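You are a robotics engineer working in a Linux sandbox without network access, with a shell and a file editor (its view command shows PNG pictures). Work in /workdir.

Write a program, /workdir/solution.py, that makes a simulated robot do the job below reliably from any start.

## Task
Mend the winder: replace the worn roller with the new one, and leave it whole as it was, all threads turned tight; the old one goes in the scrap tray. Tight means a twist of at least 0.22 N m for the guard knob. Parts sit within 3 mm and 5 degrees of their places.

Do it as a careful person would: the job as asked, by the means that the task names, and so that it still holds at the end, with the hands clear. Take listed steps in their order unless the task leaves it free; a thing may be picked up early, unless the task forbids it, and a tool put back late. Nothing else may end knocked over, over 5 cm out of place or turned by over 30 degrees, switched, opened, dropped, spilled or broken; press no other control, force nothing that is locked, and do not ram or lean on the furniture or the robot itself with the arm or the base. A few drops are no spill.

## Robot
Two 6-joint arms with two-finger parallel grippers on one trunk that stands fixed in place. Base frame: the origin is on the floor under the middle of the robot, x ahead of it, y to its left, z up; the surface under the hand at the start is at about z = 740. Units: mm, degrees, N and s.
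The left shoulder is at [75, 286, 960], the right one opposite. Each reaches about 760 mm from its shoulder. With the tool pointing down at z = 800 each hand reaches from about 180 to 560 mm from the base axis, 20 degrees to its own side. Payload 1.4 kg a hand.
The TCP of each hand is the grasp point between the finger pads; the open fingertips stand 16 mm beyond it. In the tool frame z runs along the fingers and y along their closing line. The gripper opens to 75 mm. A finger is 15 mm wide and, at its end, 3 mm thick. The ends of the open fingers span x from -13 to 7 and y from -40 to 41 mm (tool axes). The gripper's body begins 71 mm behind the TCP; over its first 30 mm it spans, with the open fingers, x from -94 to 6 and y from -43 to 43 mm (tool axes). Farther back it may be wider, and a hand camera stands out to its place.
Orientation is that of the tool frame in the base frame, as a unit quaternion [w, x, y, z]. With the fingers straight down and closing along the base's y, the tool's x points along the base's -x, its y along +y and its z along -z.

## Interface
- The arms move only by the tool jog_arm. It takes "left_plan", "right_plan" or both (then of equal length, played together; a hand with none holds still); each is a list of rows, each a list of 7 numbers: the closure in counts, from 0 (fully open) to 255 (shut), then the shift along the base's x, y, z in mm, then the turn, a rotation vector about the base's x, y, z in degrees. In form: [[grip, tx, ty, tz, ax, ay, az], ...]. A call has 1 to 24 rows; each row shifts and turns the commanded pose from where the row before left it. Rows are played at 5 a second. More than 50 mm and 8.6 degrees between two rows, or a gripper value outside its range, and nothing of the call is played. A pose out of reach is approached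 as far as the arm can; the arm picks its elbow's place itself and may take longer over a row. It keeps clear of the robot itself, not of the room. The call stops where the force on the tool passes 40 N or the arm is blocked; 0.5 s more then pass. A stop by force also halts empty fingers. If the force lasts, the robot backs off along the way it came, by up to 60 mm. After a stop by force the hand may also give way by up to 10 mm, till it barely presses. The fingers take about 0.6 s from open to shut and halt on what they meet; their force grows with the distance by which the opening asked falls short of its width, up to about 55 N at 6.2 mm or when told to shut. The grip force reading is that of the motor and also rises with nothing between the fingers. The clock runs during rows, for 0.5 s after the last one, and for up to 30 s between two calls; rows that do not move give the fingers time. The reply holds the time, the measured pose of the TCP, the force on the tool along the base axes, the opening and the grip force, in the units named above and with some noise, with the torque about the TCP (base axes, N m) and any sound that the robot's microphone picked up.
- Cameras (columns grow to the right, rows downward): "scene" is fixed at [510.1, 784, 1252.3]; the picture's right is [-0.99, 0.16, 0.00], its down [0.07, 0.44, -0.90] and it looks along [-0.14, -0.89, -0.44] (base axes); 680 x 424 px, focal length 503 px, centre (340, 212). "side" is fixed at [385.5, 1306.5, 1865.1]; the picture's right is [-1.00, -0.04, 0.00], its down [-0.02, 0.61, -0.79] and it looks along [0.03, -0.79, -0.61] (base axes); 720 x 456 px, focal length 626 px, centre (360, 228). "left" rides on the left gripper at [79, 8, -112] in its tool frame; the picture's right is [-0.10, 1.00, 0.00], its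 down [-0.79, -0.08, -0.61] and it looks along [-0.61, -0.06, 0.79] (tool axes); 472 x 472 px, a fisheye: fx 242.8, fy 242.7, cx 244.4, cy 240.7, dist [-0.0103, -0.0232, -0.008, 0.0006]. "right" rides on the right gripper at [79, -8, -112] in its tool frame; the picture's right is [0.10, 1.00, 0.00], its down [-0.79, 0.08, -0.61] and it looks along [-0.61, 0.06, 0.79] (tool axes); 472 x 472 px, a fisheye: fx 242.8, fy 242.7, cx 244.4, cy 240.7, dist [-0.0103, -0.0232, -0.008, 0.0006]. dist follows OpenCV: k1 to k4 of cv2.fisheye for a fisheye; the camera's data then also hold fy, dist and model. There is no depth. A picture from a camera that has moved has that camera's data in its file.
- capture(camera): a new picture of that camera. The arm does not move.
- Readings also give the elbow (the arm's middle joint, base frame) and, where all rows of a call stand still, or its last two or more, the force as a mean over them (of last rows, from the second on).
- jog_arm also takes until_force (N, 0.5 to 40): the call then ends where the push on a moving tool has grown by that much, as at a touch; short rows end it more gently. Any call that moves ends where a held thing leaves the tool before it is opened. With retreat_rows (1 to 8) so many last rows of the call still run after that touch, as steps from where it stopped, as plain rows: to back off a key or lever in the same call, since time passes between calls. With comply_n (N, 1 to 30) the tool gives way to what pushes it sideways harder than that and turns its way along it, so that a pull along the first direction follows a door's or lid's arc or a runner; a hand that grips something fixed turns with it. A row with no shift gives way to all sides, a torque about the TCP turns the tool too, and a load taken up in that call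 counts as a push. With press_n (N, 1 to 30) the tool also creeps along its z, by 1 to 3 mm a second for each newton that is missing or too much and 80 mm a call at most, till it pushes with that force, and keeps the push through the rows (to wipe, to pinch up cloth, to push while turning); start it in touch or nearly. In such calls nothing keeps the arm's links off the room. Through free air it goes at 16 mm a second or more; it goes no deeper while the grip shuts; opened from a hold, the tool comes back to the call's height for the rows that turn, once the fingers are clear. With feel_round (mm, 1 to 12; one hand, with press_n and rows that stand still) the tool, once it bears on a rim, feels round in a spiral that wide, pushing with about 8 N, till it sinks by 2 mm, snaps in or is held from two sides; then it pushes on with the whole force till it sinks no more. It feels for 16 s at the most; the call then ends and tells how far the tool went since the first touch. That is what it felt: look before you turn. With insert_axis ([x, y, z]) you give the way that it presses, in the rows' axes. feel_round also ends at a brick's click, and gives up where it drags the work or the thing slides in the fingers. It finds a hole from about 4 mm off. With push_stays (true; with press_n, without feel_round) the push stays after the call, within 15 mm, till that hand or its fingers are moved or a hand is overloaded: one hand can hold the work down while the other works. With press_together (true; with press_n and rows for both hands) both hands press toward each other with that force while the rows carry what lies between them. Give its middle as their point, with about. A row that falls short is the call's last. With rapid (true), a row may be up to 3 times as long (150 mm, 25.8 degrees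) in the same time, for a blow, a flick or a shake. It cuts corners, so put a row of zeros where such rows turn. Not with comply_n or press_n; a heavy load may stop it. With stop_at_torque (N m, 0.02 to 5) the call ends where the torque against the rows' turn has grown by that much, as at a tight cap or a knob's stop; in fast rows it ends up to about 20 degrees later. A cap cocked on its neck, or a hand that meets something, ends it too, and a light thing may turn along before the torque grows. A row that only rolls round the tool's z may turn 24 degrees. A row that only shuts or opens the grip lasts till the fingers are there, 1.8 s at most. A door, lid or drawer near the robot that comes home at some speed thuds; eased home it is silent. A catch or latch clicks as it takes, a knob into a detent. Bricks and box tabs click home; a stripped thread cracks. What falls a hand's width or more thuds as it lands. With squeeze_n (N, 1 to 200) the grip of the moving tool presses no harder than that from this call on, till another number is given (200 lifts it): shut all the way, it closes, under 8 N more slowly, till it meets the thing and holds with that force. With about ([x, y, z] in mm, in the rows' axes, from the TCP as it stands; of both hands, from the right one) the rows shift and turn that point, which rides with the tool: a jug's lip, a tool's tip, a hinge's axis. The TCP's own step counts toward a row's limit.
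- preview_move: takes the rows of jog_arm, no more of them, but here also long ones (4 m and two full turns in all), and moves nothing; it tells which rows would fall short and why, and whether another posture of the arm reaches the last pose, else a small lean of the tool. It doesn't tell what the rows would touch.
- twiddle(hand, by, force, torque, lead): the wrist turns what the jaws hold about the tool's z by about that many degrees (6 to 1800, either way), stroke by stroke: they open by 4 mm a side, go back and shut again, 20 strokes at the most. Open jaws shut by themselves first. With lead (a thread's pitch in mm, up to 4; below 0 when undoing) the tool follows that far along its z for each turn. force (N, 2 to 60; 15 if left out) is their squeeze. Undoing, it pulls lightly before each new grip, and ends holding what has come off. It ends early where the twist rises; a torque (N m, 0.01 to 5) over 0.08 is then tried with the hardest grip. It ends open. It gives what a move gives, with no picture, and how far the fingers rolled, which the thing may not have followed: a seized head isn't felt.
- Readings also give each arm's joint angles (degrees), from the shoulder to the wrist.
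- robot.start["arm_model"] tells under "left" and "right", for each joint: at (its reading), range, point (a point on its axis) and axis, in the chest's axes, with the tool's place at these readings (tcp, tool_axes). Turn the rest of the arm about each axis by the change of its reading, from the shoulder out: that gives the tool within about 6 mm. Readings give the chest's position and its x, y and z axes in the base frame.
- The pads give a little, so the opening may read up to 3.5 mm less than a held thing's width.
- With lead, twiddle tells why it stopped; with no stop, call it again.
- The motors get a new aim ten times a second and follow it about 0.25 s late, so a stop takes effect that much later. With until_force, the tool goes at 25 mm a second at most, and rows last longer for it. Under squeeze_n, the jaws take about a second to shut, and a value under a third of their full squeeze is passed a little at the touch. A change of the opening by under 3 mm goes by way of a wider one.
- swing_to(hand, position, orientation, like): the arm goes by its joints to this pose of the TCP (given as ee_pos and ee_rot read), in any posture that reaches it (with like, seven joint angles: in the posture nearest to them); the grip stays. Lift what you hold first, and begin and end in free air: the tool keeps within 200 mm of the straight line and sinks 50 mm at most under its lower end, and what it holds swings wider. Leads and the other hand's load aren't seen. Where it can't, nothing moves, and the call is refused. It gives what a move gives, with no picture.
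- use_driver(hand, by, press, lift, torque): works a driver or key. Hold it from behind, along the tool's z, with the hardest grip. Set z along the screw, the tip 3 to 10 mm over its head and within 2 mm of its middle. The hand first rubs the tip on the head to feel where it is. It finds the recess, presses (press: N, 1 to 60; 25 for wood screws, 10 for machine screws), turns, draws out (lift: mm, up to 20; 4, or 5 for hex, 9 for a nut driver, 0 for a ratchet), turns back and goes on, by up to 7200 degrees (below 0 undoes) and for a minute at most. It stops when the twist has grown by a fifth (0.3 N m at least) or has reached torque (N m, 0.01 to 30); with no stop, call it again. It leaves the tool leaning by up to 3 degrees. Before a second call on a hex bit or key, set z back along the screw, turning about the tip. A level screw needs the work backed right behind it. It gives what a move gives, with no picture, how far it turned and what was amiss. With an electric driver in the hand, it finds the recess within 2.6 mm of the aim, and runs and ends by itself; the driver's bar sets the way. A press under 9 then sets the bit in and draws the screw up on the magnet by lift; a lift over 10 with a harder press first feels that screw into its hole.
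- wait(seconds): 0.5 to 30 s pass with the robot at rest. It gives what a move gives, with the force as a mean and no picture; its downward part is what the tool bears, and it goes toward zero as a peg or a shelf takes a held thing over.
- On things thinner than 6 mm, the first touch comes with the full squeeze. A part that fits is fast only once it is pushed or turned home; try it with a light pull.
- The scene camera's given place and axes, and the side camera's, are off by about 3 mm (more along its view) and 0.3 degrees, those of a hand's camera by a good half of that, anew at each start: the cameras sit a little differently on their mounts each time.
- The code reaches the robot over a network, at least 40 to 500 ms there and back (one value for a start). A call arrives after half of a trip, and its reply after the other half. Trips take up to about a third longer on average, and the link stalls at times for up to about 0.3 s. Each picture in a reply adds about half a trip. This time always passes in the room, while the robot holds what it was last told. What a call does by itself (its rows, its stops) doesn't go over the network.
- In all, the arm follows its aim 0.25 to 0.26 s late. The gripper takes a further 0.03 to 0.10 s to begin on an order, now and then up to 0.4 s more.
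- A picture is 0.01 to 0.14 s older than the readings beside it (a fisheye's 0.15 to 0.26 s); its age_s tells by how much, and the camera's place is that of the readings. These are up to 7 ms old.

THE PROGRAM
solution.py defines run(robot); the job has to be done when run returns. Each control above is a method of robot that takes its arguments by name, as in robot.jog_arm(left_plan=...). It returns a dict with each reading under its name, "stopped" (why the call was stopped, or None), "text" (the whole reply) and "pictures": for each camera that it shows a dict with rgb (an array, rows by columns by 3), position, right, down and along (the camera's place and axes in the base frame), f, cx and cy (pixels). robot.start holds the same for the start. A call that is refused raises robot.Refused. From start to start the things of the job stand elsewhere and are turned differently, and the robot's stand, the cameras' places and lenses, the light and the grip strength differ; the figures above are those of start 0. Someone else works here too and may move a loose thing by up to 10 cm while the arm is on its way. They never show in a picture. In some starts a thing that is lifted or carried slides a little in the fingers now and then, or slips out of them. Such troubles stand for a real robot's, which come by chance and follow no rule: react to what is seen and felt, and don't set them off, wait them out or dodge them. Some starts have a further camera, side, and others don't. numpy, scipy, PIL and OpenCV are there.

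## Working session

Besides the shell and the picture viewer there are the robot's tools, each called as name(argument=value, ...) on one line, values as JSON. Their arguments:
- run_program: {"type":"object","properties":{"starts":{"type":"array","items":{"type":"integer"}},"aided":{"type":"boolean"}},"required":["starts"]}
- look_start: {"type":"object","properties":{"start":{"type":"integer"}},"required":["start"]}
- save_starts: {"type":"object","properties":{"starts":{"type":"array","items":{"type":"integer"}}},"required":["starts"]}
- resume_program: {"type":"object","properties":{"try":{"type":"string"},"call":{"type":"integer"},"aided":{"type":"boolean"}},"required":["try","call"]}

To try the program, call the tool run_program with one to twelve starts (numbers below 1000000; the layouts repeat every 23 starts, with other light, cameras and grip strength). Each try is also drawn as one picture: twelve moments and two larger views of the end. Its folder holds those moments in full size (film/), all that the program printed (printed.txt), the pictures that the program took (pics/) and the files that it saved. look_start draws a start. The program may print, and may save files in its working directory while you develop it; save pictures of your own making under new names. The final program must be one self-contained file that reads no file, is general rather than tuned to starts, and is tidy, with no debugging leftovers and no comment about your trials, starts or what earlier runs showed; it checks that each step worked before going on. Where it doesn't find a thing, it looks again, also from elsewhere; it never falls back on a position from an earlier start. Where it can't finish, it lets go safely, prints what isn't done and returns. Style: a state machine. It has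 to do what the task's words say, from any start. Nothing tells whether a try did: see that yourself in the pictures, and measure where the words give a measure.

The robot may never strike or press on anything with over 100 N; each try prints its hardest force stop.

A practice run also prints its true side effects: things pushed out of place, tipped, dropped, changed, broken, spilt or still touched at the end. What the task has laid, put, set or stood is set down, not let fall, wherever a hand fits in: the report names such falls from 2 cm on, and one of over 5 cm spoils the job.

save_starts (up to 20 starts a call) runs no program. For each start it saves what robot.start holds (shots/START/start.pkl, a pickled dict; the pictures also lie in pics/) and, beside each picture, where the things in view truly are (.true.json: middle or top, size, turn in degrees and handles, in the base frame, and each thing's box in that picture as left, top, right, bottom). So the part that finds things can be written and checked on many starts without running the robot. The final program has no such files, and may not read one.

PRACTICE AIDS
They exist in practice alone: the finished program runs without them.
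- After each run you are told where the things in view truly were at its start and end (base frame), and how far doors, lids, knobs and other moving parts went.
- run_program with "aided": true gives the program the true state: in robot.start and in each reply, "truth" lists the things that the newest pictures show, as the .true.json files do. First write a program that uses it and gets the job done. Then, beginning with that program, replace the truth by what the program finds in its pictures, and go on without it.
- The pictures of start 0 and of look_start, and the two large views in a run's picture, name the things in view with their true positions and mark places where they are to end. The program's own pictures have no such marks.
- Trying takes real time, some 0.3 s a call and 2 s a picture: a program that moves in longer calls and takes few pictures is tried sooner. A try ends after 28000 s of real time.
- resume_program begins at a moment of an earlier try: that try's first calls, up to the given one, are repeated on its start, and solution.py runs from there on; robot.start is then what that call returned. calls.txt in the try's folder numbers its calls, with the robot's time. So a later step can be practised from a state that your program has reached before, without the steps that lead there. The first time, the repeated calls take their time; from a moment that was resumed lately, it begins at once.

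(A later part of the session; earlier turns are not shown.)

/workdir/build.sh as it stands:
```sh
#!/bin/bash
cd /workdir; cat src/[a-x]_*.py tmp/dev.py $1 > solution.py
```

View /workdir/tmp/a.png

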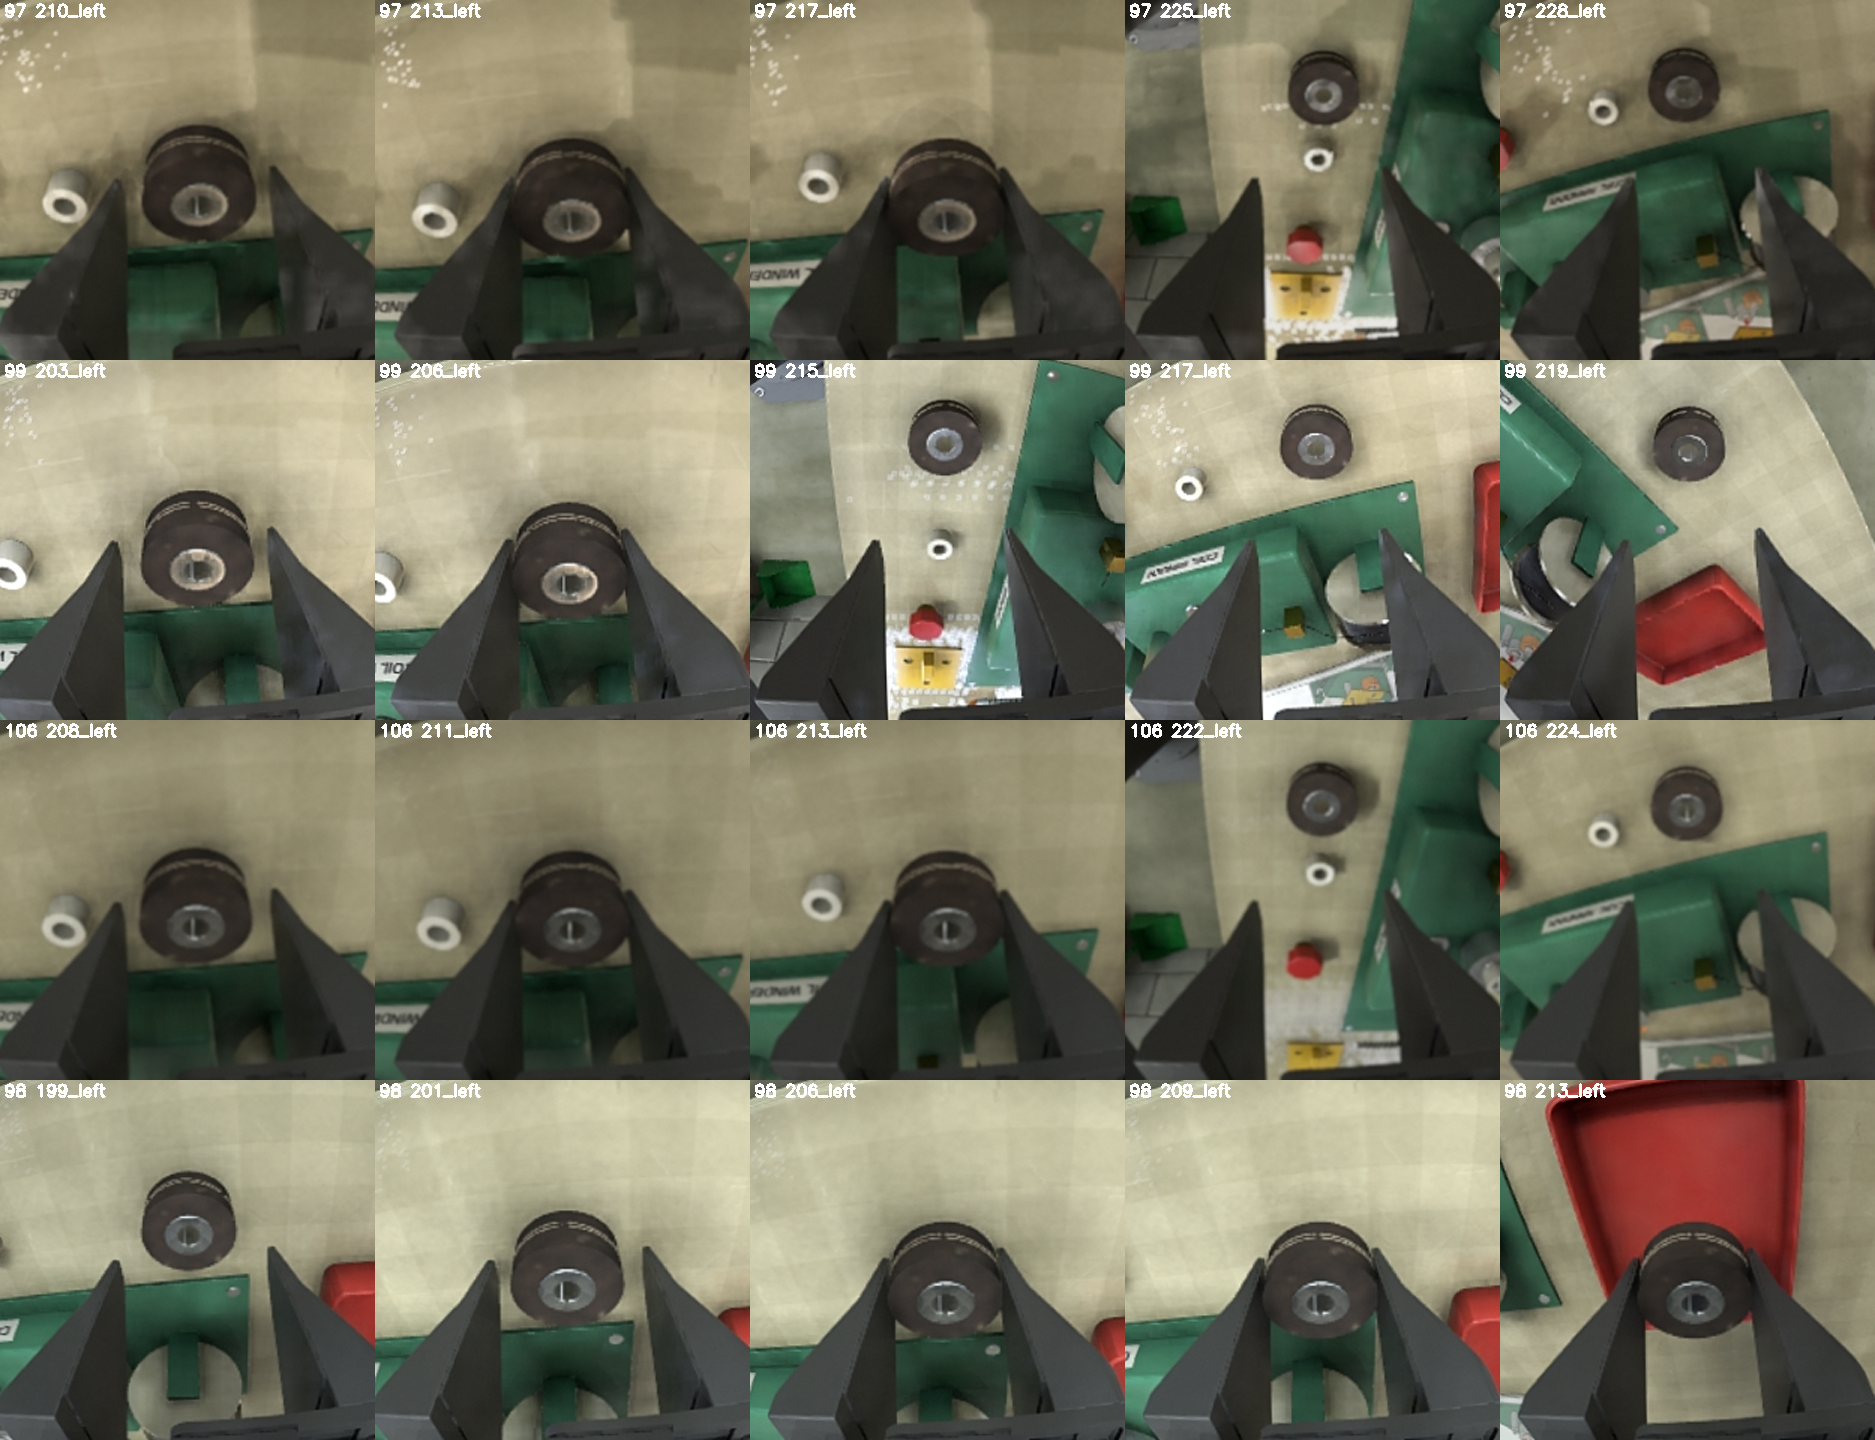

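View /workdir/tmp/b.png

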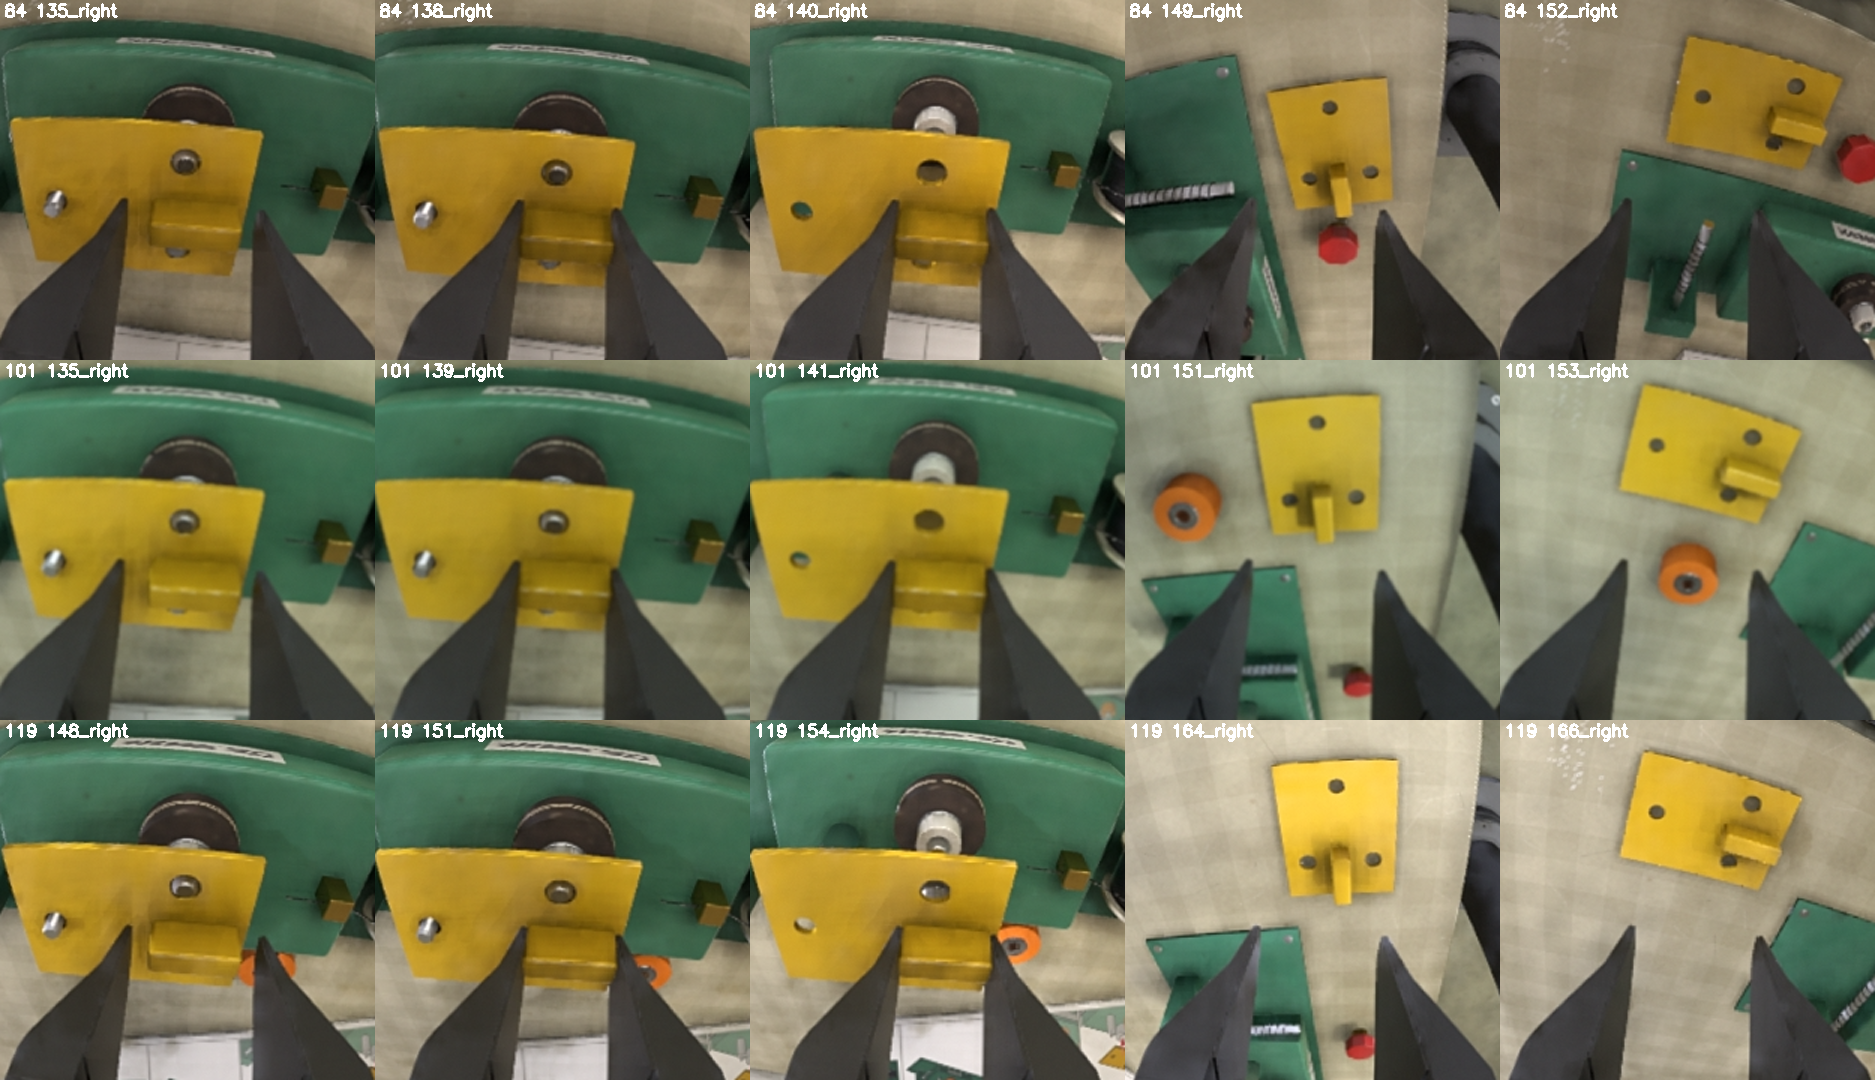

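```bash
cd /workdir && ./build.sh tmp/empty.py
```

```text
(no output)
```

run_program(starts=[105,103,100,77,87], aided=true)

```text
start 105: the program ran to its end; ended at 1203 s after 595 calls; force stops 0; side effects: none; picture: runs/044_start105/film.png
truly, at the start (base frame, mm): roller middle [497.0, -311.0, 752.0], turned 12.0 degrees; idler wheel middle [457.0, 0.0, 795.0], turned -90.0 degrees; spacer collar middle [413.0, 0.0, 814.0], turned -90.0 degrees; spacer collar middle [458.0, 0.0, 814.0], turned -90.0 degrees; roller guard middle [435.0, -22.0, 833.0], turned -90.0 degrees; guard knob middle [435.0, -55.0, 838.0], turned -90.0 degrees; worn roller middle [413.0, 0.0, 795.0], turned -90.0 degrees; scrap tray top [435.0, 290.0, 744.0], turned 0.0 degrees; scrap tray middle [435.0, 290.0, 754.0], turned 0.0 degrees
truly, at the end (base frame, mm): roller middle [412.0, 0.0, 795.0], turned 12.0 degrees; idler wheel middle [458.0, 0.0, 795.0], turned -90.0 degrees; spacer collar middle [412.0, 1.0, 814.0], turned -23.0 degrees; spacer collar middle [457.0, 0.0, 814.0], turned -90.0 degrees; roller guard middle [435.0, -21.0, 833.0], turned -90.0 degrees; guard knob middle [435.0, -55.0, 838.0], turned -44.0 degrees; worn roller middle [435.0, 290.0, 756.0], turned -124.0 degrees; scrap tray top [435.0, 290.0, 744.0], turned 0.0 degrees; scrap tray middle [435.0, 290.0, 754.0], turned 0.0 degrees; leaflet middle [726.0, 74.0, 873.0], turned -102.0 degrees
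------------------------------------------------------------------------------------------------------------------------------------------------------------------------------------------------------------------------------------------------------------------------------------------------------------------------------------------------------------------------------------------------------------------------------------------------------------------------------------------------------------------------------------------------------------------------------------------------------------------------------------------------------------------------------------------------------------------------------------------------------------------------------------------------------------------------------------------------------------------------------------------------------------------------------------------------------------------------------------------------------------------------------------------------------------------------------------------------------------------------------------------------------------------------------------------------------------------------------------------------------------------------------------------------------------------------------------------------------------------------------------------------------------------------------------------------------------------------------------------------------------------------------------------------------------------------------------------------------------------------------------------------------------------------------------------------------------------------------------------------------------------------------------------------------------------------------------------------------------------------------------------------------------------------------------------------------------------------------------------------------------------------------------------------------------------------------------------------------------------------------------------------------------------------------------------------------------------------------------------------------------------------------------------------------------------------------------------------------------------------------------------------------------------------------------------------------------------------------------------------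---------------------------------------------------------------------------------------------------

start 103: the program ran to its end; ended at 834 s after 380 calls; force stops 0; side effects: none; picture: runs/044_start103/film.png
truly, at the start (base frame, mm): roller middle [572.0, -385.0, 752.0], turned -8.0 degrees; idler wheel middle [508.0, -50.0, 795.0], turned -90.0 degrees; spacer collar middle [463.0, -50.0, 814.0], turned -90.0 degrees; spacer collar middle [508.0, -50.0, 814.0], turned -90.0 degrees; roller guard middle [485.0, -72.0, 833.0], turned -90.0 degrees; guard knob middle [485.0, -105.0, 838.0], turned -90.0 degrees; worn roller middle [463.0, -50.0, 795.0], turned -90.0 degrees; scrap tray top [485.0, 240.0, 744.0], turned 0.0 degrees; scrap tray middle [485.0, 240.0, 754.0], turned 0.0 degrees
truly, at the end (base frame, mm): roller middle [462.0, -50.0, 795.0], turned -9.0 degrees; idler wheel middle [508.0, -50.0, 795.0], turned -90.0 degrees; spacer collar middle [463.0, -50.0, 814.0], turned -90.0 degrees; spacer collar middle [508.0, -50.0, 814.0], turned -90.0 degrees; roller guard middle [484.0, -72.0, 833.0], turned -90.0 degrees; guard knob middle [485.0, -105.0, 838.0], turned 120.0 degrees; worn roller middle [486.0, 239.0, 756.0], turned -10.0 degrees; scrap tray top [485.0, 240.0, 744.0], turned 0.0 degrees; scrap tray middle [485.0, 240.0, 754.0], turned 0.0 degrees; leaflet middle [767.0, -16.0, 873.0], turned -109.0 degrees
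------------------------------------------------------------------------------------------------------------------------------------------------------------------------------------------------------------------------------------------------------------------------------------------------------------------------------------------------------------------------------------------------------------------------------------------------------------------------------------------------------------------------------------------------------------------------------------------------------------------------------------------------------------------------------------------------------------------------------------------------------------------------------------------------------------------------------------------------------------------------------------------------------------------------------------------------------------------------------------------------------------------------------------------------------------------------------------------------------------------------------------------------------------------------------------------------------------------------------------------------------------------------------------------------------------------------------------------------------------------------------------------------------------------------------------------------------------------------------------------------------------------------------------------------------------------------------------------------------------------------------------------------------------------------------------------------------------------------------------------------------------------------------------------------------------------------------------------------------------------------------------------------------------------------------------------------------------------------------------------------------------------------------------------------------------------------------------------------------------------------------------------------------------------------------------------------------------------------------------------------------------------------------------------------------------------------------------------------------------------------------------------------------------------------------------------------------------------------------------------------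---------------------------------------------------------------------------------------------------

start 100: the program ran to its end; ended at 1085 s after 417 calls; force stops 0; side effects: none; picture: runs/044_start100/film.png
truly, at the start (base frame, mm): roller middle [266.0, 12.0, 752.0], turned -24.0 degrees; idler wheel middle [408.0, -50.0, 795.0], turned -90.0 degrees; spacer collar middle [363.0, -50.0, 814.0], turned -90.0 degrees; spacer collar middle [408.0, -50.0, 814.0], turned -90.0 degrees; roller guard middle [385.0, -72.0, 833.0], turned -90.0 degrees; guard knob middle [385.0, -105.0, 838.0], turned -90.0 degrees; worn roller middle [363.0, -50.0, 795.0], turned -90.0 degrees; scrap tray top [385.0, 240.0, 744.0], turned 0.0 degrees; scrap tray middle [385.0, 240.0, 754.0], turned 0.0 degrees
truly, at the end (base frame, mm): roller middle [362.0, -50.0, 795.0], turned -104.0 degrees; idler wheel middle [408.0, -50.0, 795.0], turned -90.0 degrees; spacer collar middle [362.0, -49.0, 814.0], turned 4.0 degrees; spacer collar middle [408.0, -50.0, 814.0], turned -90.0 degrees; roller guard middle [385.0, -71.0, 833.0], turned -90.0 degrees; guard knob middle [385.0, -105.0, 838.0], turned -41.0 degrees; worn roller middle [380.0, 242.0, 756.0], turned 83.0 degrees; scrap tray top [385.0, 240.0, 744.0], turned 0.0 degrees; scrap tray middle [385.0, 240.0, 754.0], turned 0.0 degrees
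------------------------------------------------------------------------------------------------------------------------------------------------------------------------------------------------------------------------------------------------------------------------------------------------------------------------------------------------------------------------------------------------------------------------------------------------------------------------------------------------------------------------------------------------------------------------------------------------------------------------------------------------------------------------------------------------------------------------------------------------------------------------------------------------------------------------------------------------------------------------------------------------------------------------------------------------------------------------------------------------------------------------------------------------------------------------------------------------------------------------------------------------------------------------------------------------------------------------------------------------------------------------------------------------------------------------------------------------------------------------------------------------------------------------------------------------------------------------------------------------------------------------------------------------------------------------------------------------------------------------------------------------------------------------------------------------------------------------------------------------------------------------------------------------------------------------------------------------------------------------------------------------------------------------------------------------------------------------------------------------------------------------------------------------------------------------------------------------------------------------------------------------------------------------------------------------------------------------------------------------------------------------------------------------------------------------------------------------------------------------------------------------------------------------------------------------------------------------------------------------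---------------------------------------------------------------------------------------------------

start 77: the program ran to its end; ended at 1095 s after 438 calls; force stops 0; side effects: none; picture: runs/044_start77/film.png
truly, at the start (base frame, mm): roller middle [266.0, 12.0, 752.0], turned -24.0 degrees; idler wheel middle [408.0, -50.0, 795.0], turned -90.0 degrees; spacer collar middle [363.0, -50.0, 814.0], turned -90.0 degrees; spacer collar middle [408.0, -50.0, 814.0], turned -90.0 degrees; roller guard middle [385.0, -72.0, 833.0], turned -90.0 degrees; guard knob middle [385.0, -105.0, 838.0], turned -90.0 degrees; worn roller middle [363.0, -50.0, 795.0], turned -90.0 degrees; scrap tray top [385.0, 240.0, 744.0], turned 0.0 degrees; scrap tray middle [385.0, 240.0, 754.0], turned 0.0 degrees
truly, at the end (base frame, mm): roller middle [363.0, -50.0, 795.0], turned -104.0 degrees; idler wheel middle [408.0, -50.0, 795.0], turned -90.0 degrees; spacer collar middle [362.0, -49.0, 814.0], turned -84.0 degrees; spacer collar middle [408.0, -50.0, 814.0], turned -90.0 degrees; roller guard middle [386.0, -72.0, 833.0], turned -90.0 degrees; guard knob middle [385.0, -105.0, 838.0], turned -39.0 degrees; worn roller middle [381.0, 247.0, 756.0], turned 89.0 degrees; scrap tray top [387.0, 248.0, 744.0], turned 0.0 degrees; scrap tray middle [387.0, 248.0, 754.0], turned 0.0 degrees
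------------------------------------------------------------------------------------------------------------------------------------------------------------------------------------------------------------------------------------------------------------------------------------------------------------------------------------------------------------------------------------------------------------------------------------------------------------------------------------------------------------------------------------------------------------------------------------------------------------------------------------------------------------------------------------------------------------------------------------------------------------------------------------------------------------------------------------------------------------------------------------------------------------------------------------------------------------------------------------------------------------------------------------------------------------------------------------------------------------------------------------------------------------------------------------------------------------------------------------------------------------------------------------------------------------------------------------------------------------------------------------------------------------------------------------------------------------------------------------------------------------------------------------------------------------------------------------------------------------------------------------------------------------------------------------------------------------------------------------------------------------------------------------------------------------------------------------------------------------------------------------------------------------------------------------------------------------------------------------------------------------------------------------------------------------------------------------------------------------------------------------------------------------------------------------------------------------------------------------------------------------------------------------------------------------------------------------------------------------------------------------------------------------------------------------------------------------------------------------------------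---------------------------------------------------------------------------------------------------

start 87: the program ran to its end; ended at 780 s after 377 calls; force stops 0; side effects: none; picture: runs/044_start87/film.png
truly, at the start (base frame, mm): roller middle [397.0, -433.0, 752.0], turned 142.0 degrees; idler wheel middle [508.0, -150.0, 795.0], turned -90.0 degrees; roller guard middle [485.0, -172.0, 833.0], turned -90.0 degrees; guard knob middle [485.0, -205.0, 838.0], turned -90.0 degrees; worn roller middle [463.0, -150.0, 795.0], turned -90.0 degrees; scrap tray top [485.0, 140.0, 744.0], turned 0.0 degrees; scrap tray middle [485.0, 140.0, 754.0], turned 0.0 degrees
truly, at the end (base frame, mm): roller middle [462.0, -150.0, 795.0], turned 142.0 degrees; idler wheel middle [508.0, -150.0, 795.0], turned -90.0 degrees; spacer collar middle [462.0, -150.0, 814.0], turned -20.0 degrees; spacer collar middle [508.0, -150.0, 814.0], turned -90.0 degrees; roller guard middle [486.0, -172.0, 833.0], turned -90.0 degrees; guard knob middle [485.0, -205.0, 838.0], turned -45.0 degrees; worn roller middle [480.0, 143.0, 756.0], turned -14.0 degrees; scrap tray top [485.0, 140.0, 744.0], turned 0.0 degrees; scrap tray middle [485.0, 140.0, 754.0], turned 0.0 degrees
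------------------------------------------------------------------------------------------------------------------------------------------------------------------------------------------------------------------------------------------------------------------------------------------------------------------------------------------------------------------------------------------------------------------------------------------------------------------------------------------------------------------------------------------------------------------------------------------------------------------------------------------------------------------------------------------------------------------------------------------------------------------------------------------------------------------------------------------------------------------------------------------------------------------------------------------------------------------------------------------------------------------------------------------------------------------------------------------------------------------------------------------------------------------------------------------------------------------------------------------------------------------------------------------------------------------------------------------------------------------------------------------------------------------------------------------------------------------------------------------------------------------------------------------------------------------------------------------------------------------------------------------------------------------------------------------------------------------------------------------------------------------------------------------------------------------------------------------------------------------------------------------------------------------------------------------------------------------------------------------------------------------------------------------------------------------------------------------------------------------------------------------------------------------------------------------------------------------------------------------------------------------------------------------------------------------------------------------------------------------------------------------------------------------------------------------------------------------------------------------------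---------------------------------------------------------------------------------------------------
```

```bash
cd /workdir && cp old/final_042.py solution.py; for r in runs/044_start*; do echo "== $r $(grep END $r/printed.txt)"; grep -E "^[a-z_]+: |^Not done|^letting" $r/printed.txt | cut -c1-130; awk '/^STATE/{s=$2} /^   in \[/{c[s]++} /^   in [0-9]/{k++} /^   twist/{t++} END{for(x in c) printf "%s:%d ", x, c[x]; print "strokes",k,"twists",t}' $r/printed.txt; done
```

```text
== runs/044_start100 END call 417 t 1084.8
fit_collar: the collar does not stay where it was seen
fit_guard:1 fit_collar:1 fit_new_roller:1 strokes 12 twists 3
== runs/044_start103 END call 380 t 834.1
fit_guard:2 fit_collar:1 fit_new_roller:1 strokes 12 twists 3
== runs/044_start105 END call 595 t 1202.9
tighten_knob: the knob does not get tight
fit_guard:1 fit_collar:1 fit_new_roller:1 strokes 27 twists 88
== runs/044_start77 END call 438 t 1094.3
fit_collar: the collar does not go over its pin
fit_guard:1 fit_collar:7 fit_new_roller:1 strokes 12 twists 2
== runs/044_start87 END call 377 t 780.2
fit_guard:1 fit_collar:1 fit_new_roller:1 strokes 14 twists 12
```

```bash
cd /workdir && cmp solution.py old/final_042.py && echo SAME; wc -l solution.py; ls; diff -rq src old/src_042 && echo SRC_SAME
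```

```text
SAME
1779 solution.py
build.sh
dsum.sh
final.sh
last.sh
old
pics
runs
shots
solution.py
src
start0
sum.sh
tmp
SRC_SAME
```

```bash
cd /workdir && grep -n "class Strokes" -A 175 src/f_job.py
```

```text
8:class Strokes:
9-    """Turning the knob on its stud, as far with each grip as the right arm can."""
10-
11-    def __init__(self, arm):
12-        self.arm = arm
13-        yaws, best = np.arange(-90, 151, 15), (0, None)
14-        for self.lean in range(0, 26, 5):
15-            reached = [arm.margin_at(self.grip_at(yaw, KNOB_TRAVEL + 20)) > 0 for yaw in yaws]
16-            for i in range(len(yaws)):
17-                for j in range(i + 2, min(i + 13, len(yaws))):
18-                    worth = yaws[j] - yaws[i] + 100 - 2 * self.lean - 0.05 * abs(yaws[i] + yaws[j] - 60)
19-                    if all(reached[i:j + 1]) and worth > best[0]:
20-                        best = (worth, (yaws[i], yaws[j], self.lean))
21-        if best[1] is None:
22-            raise Trouble("the knob is out of reach")
23-        self.low, self.high, self.lean = best[1]
24-        self.middle = (self.low + self.high) / 2
25-        self.most = int(2 * 360 * KNOB_TRAVEL / THREAD_PITCH / (self.high - self.low))
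26-        print("   strokes", best[1])
27-
28-    def grip_at(self, yaw, rise=KNOB_TRAVEL - 2):
29-        return standing(KNOB.seat.p + rise * UP, yaw) * KNOB.hold(self.lean).inverse()
30-
31-    def take(self, yaw, squeeze, rise=KNOB_TRAVEL - 2, look=False):
32-        """Open, turn the hand to this yaw and grip the knob."""
33-        arm = self.arm
34-        arm.open(KNOB.width + 22)
35-        start = yaw_of(arm.pose)
36-        count = int(abs(yaw - start) / 13) + 2
37-        arm.through([self.grip_at(start + (yaw - start) * part, rise) for part in eased(count)], rapid=True)
38-        if look:
39-            arm.look()
40-        arm.trim(self.grip_at(yaw, rise), within=2, height=3, lean=2, tries=3)
41-        arm.shut(squeeze)
42-        if abs(arm.gap - KNOB.width) > 3:
43-            raise Trouble("the fingers have missed the knob")
44-
45-    def poses(self, angles, rises):
46-        """The tool's poses as the gripped knob is turned and raised by these amounts."""
47-        axis, here = KNOB.seat, self.arm.pose
48-        return [axis * standing(rise * UP, angle) * axis.inverse() * here for angle, rise in zip(angles, rises)]
49-
50-    def turn_to(self, yaw, rise, **options):
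51-        angle = yaw - yaw_of(self.arm.pose)
52-        parts = eased(int(abs(angle) / 11) + 2)
53-        self.arm.through(self.poses(angle * parts, rise * parts), rapid=True, **options)
54-
55-    def comes_off(self):
56-        """Pull lightly, and tell whether the knob follows."""
57-        before = self.arm.pose.p[2]
58-        for needed in (1.2, 2.5, 7):
59-            self.arm.through(self.poses((0, 0, 0), PULL * vec(1, 2, 3) / 3))
60-            print("   pull", round(self.arm.pose.p[2] - before, 1))
61-            if self.arm.pose.p[2] - before < needed:
62-                return False
63-        return True
64-
65-    def unscrew(self):
66-        """Ends with the knob in the hand."""
67-        arm = self.arm
68-        for count in range(self.most):
69-            self.take(self.low, 45 if count % 8 == 0 else SQUEEZE, look=count % 4 == 0)
70-            held = arm.pose.inverse() * standing(KNOB.seat.p + KNOB_TRAVEL * UP, yaw_of(arm.pose))
71-            self.turn_to(self.high, 0.5)
72-            if self.comes_off():
73-                arm.part, arm.held = KNOB, held
74-                return
75-        raise Trouble("the knob does not come off its stud")
76-
77-    def start_thread(self, offset):
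78-        """Set the held knob on the stud and turn it. Returns whether the thread has caught."""
79-        arm = self.arm
80-        on_stud = standing([*(KNOB.seat.p[:2] + offset), STUD_TOP], self.middle) * arm.held.inverse()
81-        arm.line(on_stud.shifted(6 * arm.arc()), speed=30)
82-        arm.look()
83-        arm.trim(on_stud, above=4, height=1.5)
84-        print("   over", (arm.pose * arm.held).p)
85-        arm.dip(on_stud.p[2] - 2.5)
86-        print("   on", (arm.pose * arm.held).p)
87-        self.turn_to(self.low, -2)
88-        print("   turned", (arm.pose * arm.held).p)
89-        return not self.comes_off()
90-
91-    def tighten(self):
92-        """Run the knob down till it resists, then pull it tight."""
93-        for count in range(self.most):
94-            self.take(self.high, 20, look=count % 4 == 3)
95-            try:
96-                self.turn_to(self.low, -0.5, relax=False, stop_at_torque=0.3)
97-                resists = self.arm.twist > 0.25
98-            except Trouble:
99-                resists = True
100-            print("   in", count, round(yaw_of(self.arm.pose)), self.arm.twist)
101-            if resists and self.pull_tight():
102-                return
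103-        raise Trouble("the knob does not get tight")
104-
105-    def pull_tight(self):
106-        """Turn on slowly with the hardest grip. Returns whether the knob resists as a tight one does."""
107-        self.take(self.middle + 20, 55, rise=1)
108-        for count, pose in enumerate(self.poses(-np.arange(3, 46, 3), np.zeros(15))):
109-            self.arm.through([pose], relax=False)
110-            print("   twist", round(yaw_of(self.arm.pose), 1), self.arm.twist)
111-            if self.arm.twist > TIGHT or count > 3 and self.arm.twist < 0.2:
112-                break
113-        return self.arm.twist > TIGHT
114-
115-
116-# ---------------------------------------------------------------- the job
117-
118-PARKING = {KNOB: (-120, -50), GUARD: (-120, -170), COLLAR: (-120, 40), NEW_ROLLER: (-100, -270)}
119-MOST_MISHAPS, MOST_STEPS = 5, 40    # in one state, and in all
120-
121-
122-class Job(Bench):
123-    """The states of the job. Each can be begun afresh after a mishap, and returns the next one's name."""
124-
125-    def survey(self):
126-        self.calibrate(self.left)
127-        self.travel(self.left, self.lookout(self.left, 1))
128-        self.find(TRAY)
129-        self.calibrate(self.right)
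130-        self.find(NEW_ROLLER)
131-        return "take_off_knob"
132-
133-    def take_off_knob(self):
134-        arm = self.right
135-        if self.is_seated(KNOB):
136-            self.reach_for_knob().unscrew()
137-            del self.places[KNOB]
138-            self.lift(arm, arm.pose.p[2] + 12)
139-        self.take_off(KNOB, PARKING[KNOB], arm)
140-        return "take_off_guard"
141-
142-    def take_off_guard(self):
143-        self.take_off(GUARD, PARKING[GUARD], self.right)
144-        return "take_off_collar"
145-
146-    def take_off_collar(self):
147-        self.take_off(COLLAR, PARKING[COLLAR], self.right)
148-        return "take_off_worn_roller"
149-
150-    def take_off_worn_roller(self):
151-        self.take_off(WORN_ROLLER, self.right.base().at([350, 0, 0])[:2], self.left)
152-        return "scrap_worn_roller"
153-
154-    def scrap_worn_roller(self):
155-        """Only the left arm reaches the tray."""
156-        if TRAY not in self.places:
157-            self.find(TRAY)
158-        arm = self.busy
159-        if not arm.part and self.is_scrapped():
160-            return "fit_new_roller"
161-        if not arm.part:
162-            arm = self.pick_up(WORN_ROLLER, (self.left, self.right))
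163-        if arm is self.right:
164-            return "take_off_worn_roller"
165-        tray = self.places[TRAY]
166-        place = self.best_place(arm, [(0, tray.p + TRAY_FLOOR * UP)], lambda place: 0)
167-        self.travel(arm, self.tool_for(arm, place).shifted(55 * UP))
168-        self.check_hold(arm)
169-        if not self.see(TRAY, arm.look()):
170-            self.travel(arm, self.lookout(arm, 1))
171-            self.find(TRAY)
172-        if norm(self.places[TRAY].p - tray.p) > 10 or arm.pose.p[2] > 150:
173-            raise Trouble("the scrap tray is not where it was")
174-        self.set_down(arm, place)
175-        if not self.is_scrapped():
176-            raise Trouble("the worn roller is not in the tray")
177-        return "fit_new_roller"
178-
179-    def fit_new_roller(self):
180-        self.fit(NEW_ROLLER, (PIN_TOP,))
181-        return "fit_collar"
182-
183-    def fit_collar(self):
```

```bash
cd /workdir && grep -nE "^   (in|twist|strokes|on|over|turned|pull) |not|tight" runs/044_start105/printed.txt | sed -n 1,200p | cut -c1-110 | tail -n 150
```

```text
8:   strokes (np.int64(-60), np.int64(120), 0)
11:   pull 0.5
12:   pull 0.4
13:   pull 0.5
14:   pull 0.1
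16:   pull 0.8
17:   pull 0.3
18:   pull 0.5
19:   pull 0.3
21:   pull 0.4
22:   pull 0.4
23:   pull 0.5
24:   pull 0.5
26:   pull 5.0
27:   pull 10.0
28:   pull 16.1
91:   over 87.0 [-22.41   0.44  91.27] [ 0.52  0.15 -0.3   0.16 -0.31  0.  ]
92:   in [-23.23  -0.26  78.11] [0.6, 0.6, -0.7]
106:   over 87.0 [-21.27   1.26  92.49] [-0.43 -0.62 -1.48 -0.05  0.18 -0.02]
107:   in [-22.59   0.04  76.58] [-1.2, -1.2, -0.5]
121:   over 95.5 [  0.79   6.19 100.34] [-0.03  0.09 -0.81  0.48  0.36  0.57]
123:   over 89.0 [ 0.44  6.13 91.87] [ 0.21  0.17  1.14  0.61 -0.11  0.02]
124:   in [-1.14  5.34 83.48] [-0.5, 0.2, -1.5]
128:   strokes (np.int64(-60), np.int64(120), 0)
139:   over [  0.83 -54.85  96.87]
140:   on [  0.46 -54.23  91.89]
141:   turned [  0.08 -53.64  90.69]
142:   pull 0.6
143:STATE tighten_knob call 299 t 647.6
144:   strokes (np.int64(-60), np.int64(120), 0)
145:   in 0 -59 0.09
146:   in 1 -59 0.07
147:   in 2 -59 0.06
150:   in 3 115 0.02
151:   twist 47.8 0.09
152:   twist 44.9 0.09
153:   twist 41.8 0.08
154:   twist 38.5 0.04
155:   twist 35.8 0.06
156:   in 4 -59 0.06
157:   in 5 -59 0.1
159:   in 6 101 0.02
160:   twist 48.0 0.06
161:   twist 44.9 0.06
162:   twist 41.6 0.08
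163:   twist 38.9 0.07
164:   twist 35.7 0.09
167:   in 7 113 0.06
168:   twist 47.5 0.07
169:   twist 44.8 0.09
170:   twist 41.5 0.08
171:   twist 38.7 0.05
172:   twist 35.5 0.08
174:   in 8 115 0.08
175:   twist 47.8 0.05
176:   twist 44.5 0.08
177:   twist 42.3 0.05
178:   twist 38.9 0.06
179:   twist 35.8 0.07
181:   in 9 110 0.09
182:   twist 47.4 0.09
183:   twist 44.6 0.06
184:   twist 41.4 0.07
185:   twist 38.2 0.08
186:   twist 35.5 0.06
187:   in 10 -59 0.05
190:   in 11 105 0.05
191:   twist 47.6 0.08
192:   twist 44.3 0.07
193:   twist 41.6 0.07
194:   twist 38.5 0.06
195:   twist 35.4 0.08
197:   in 12 115 0.07
198:   twist 47.8 0.04
199:   twist 44.6 0.07
200:   twist 41.7 0.03
201:   twist 38.5 0.11
202:   twist 35.6 0.08
204:   in 13 112 0.06
205:   twist 46.9 0.12
206:   twist 43.9 0.09
207:   twist 40.8 0.08
208:   twist 38.1 0.07
209:   twist 34.9 0.07
210:   in 14 -59 0.06
213:   in 15 112 0.03
214:   twist 47.8 0.06
215:   twist 44.5 0.06
216:   twist 41.6 0.08
217:   twist 38.5 0.08
218:   twist 35.4 0.06
220:   in 16 105 0.09
221:   twist 47.6 0.08
222:   twist 44.7 0.06
223:   twist 41.6 0.08
224:   twist 38.9 0.08
225:   twist 35.6 0.09
227:   in 17 114 0.02
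228:   twist 47.5 0.07
229:   twist 44.6 0.1
230:   twist 41.3 0.06
231:   twist 38.5 0.07
232:   twist 35.2 0.08
233:   in 18 -59 0.07
236:   in 19 110 0.12
237:   twist 47.7 0.06
238:   twist 44.5 0.04
239:   twist 42.2 0.09
240:   twist 38.3 0.03
241:   twist 35.9 0.1
243:   in 20 112 0.05
244:   twist 47.4 0.05
245:   twist 44.5 0.08
246:   twist 41.6 0.08
247:   twist 38.3 0.09
248:   twist 35.6 0.1
250:   in 21 113 0.08
251:   twist 47.4 0.07
252:   twist 44.5 0.05
253:   twist 41.7 0.08
254:   twist 38.7 0.07
255:   twist 35.4 0.07
257:   in 22 114 0.11
258:   twist 47.8 0.09
259:   twist 44.9 0.07
260:   twist 41.7 0.05
261:   twist 38.8 0.07
262:   twist 35.8 0.06
265:   in 23 111 0.09
266:   twist 47.6 0.09
267:   twist 44.9 0.05
268:   twist 41.5 0.08
269:   twist 39.3 0.06
270:   twist 35.2 0.04
272:   in 24 113 0.06
273:   twist 47.6 0.1
274:   twist 44.4 0.07
275:   twist 41.7 0.01
276:   twist 38.6 0.11
277:   twist 36.0 0.05
278:tighten_knob: the knob does not get tight
282:STATE tighten_knob call 569 t 1145.6
284:   strokes (np.int64(-60), np.int64(120), 0)
286:   in 0 -59 0.11
288:   in 1 23 -0.02
289:   twist 49.1 0.49
290:   twist 46.9 0.55
291:   twist 44.5 0.62
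```

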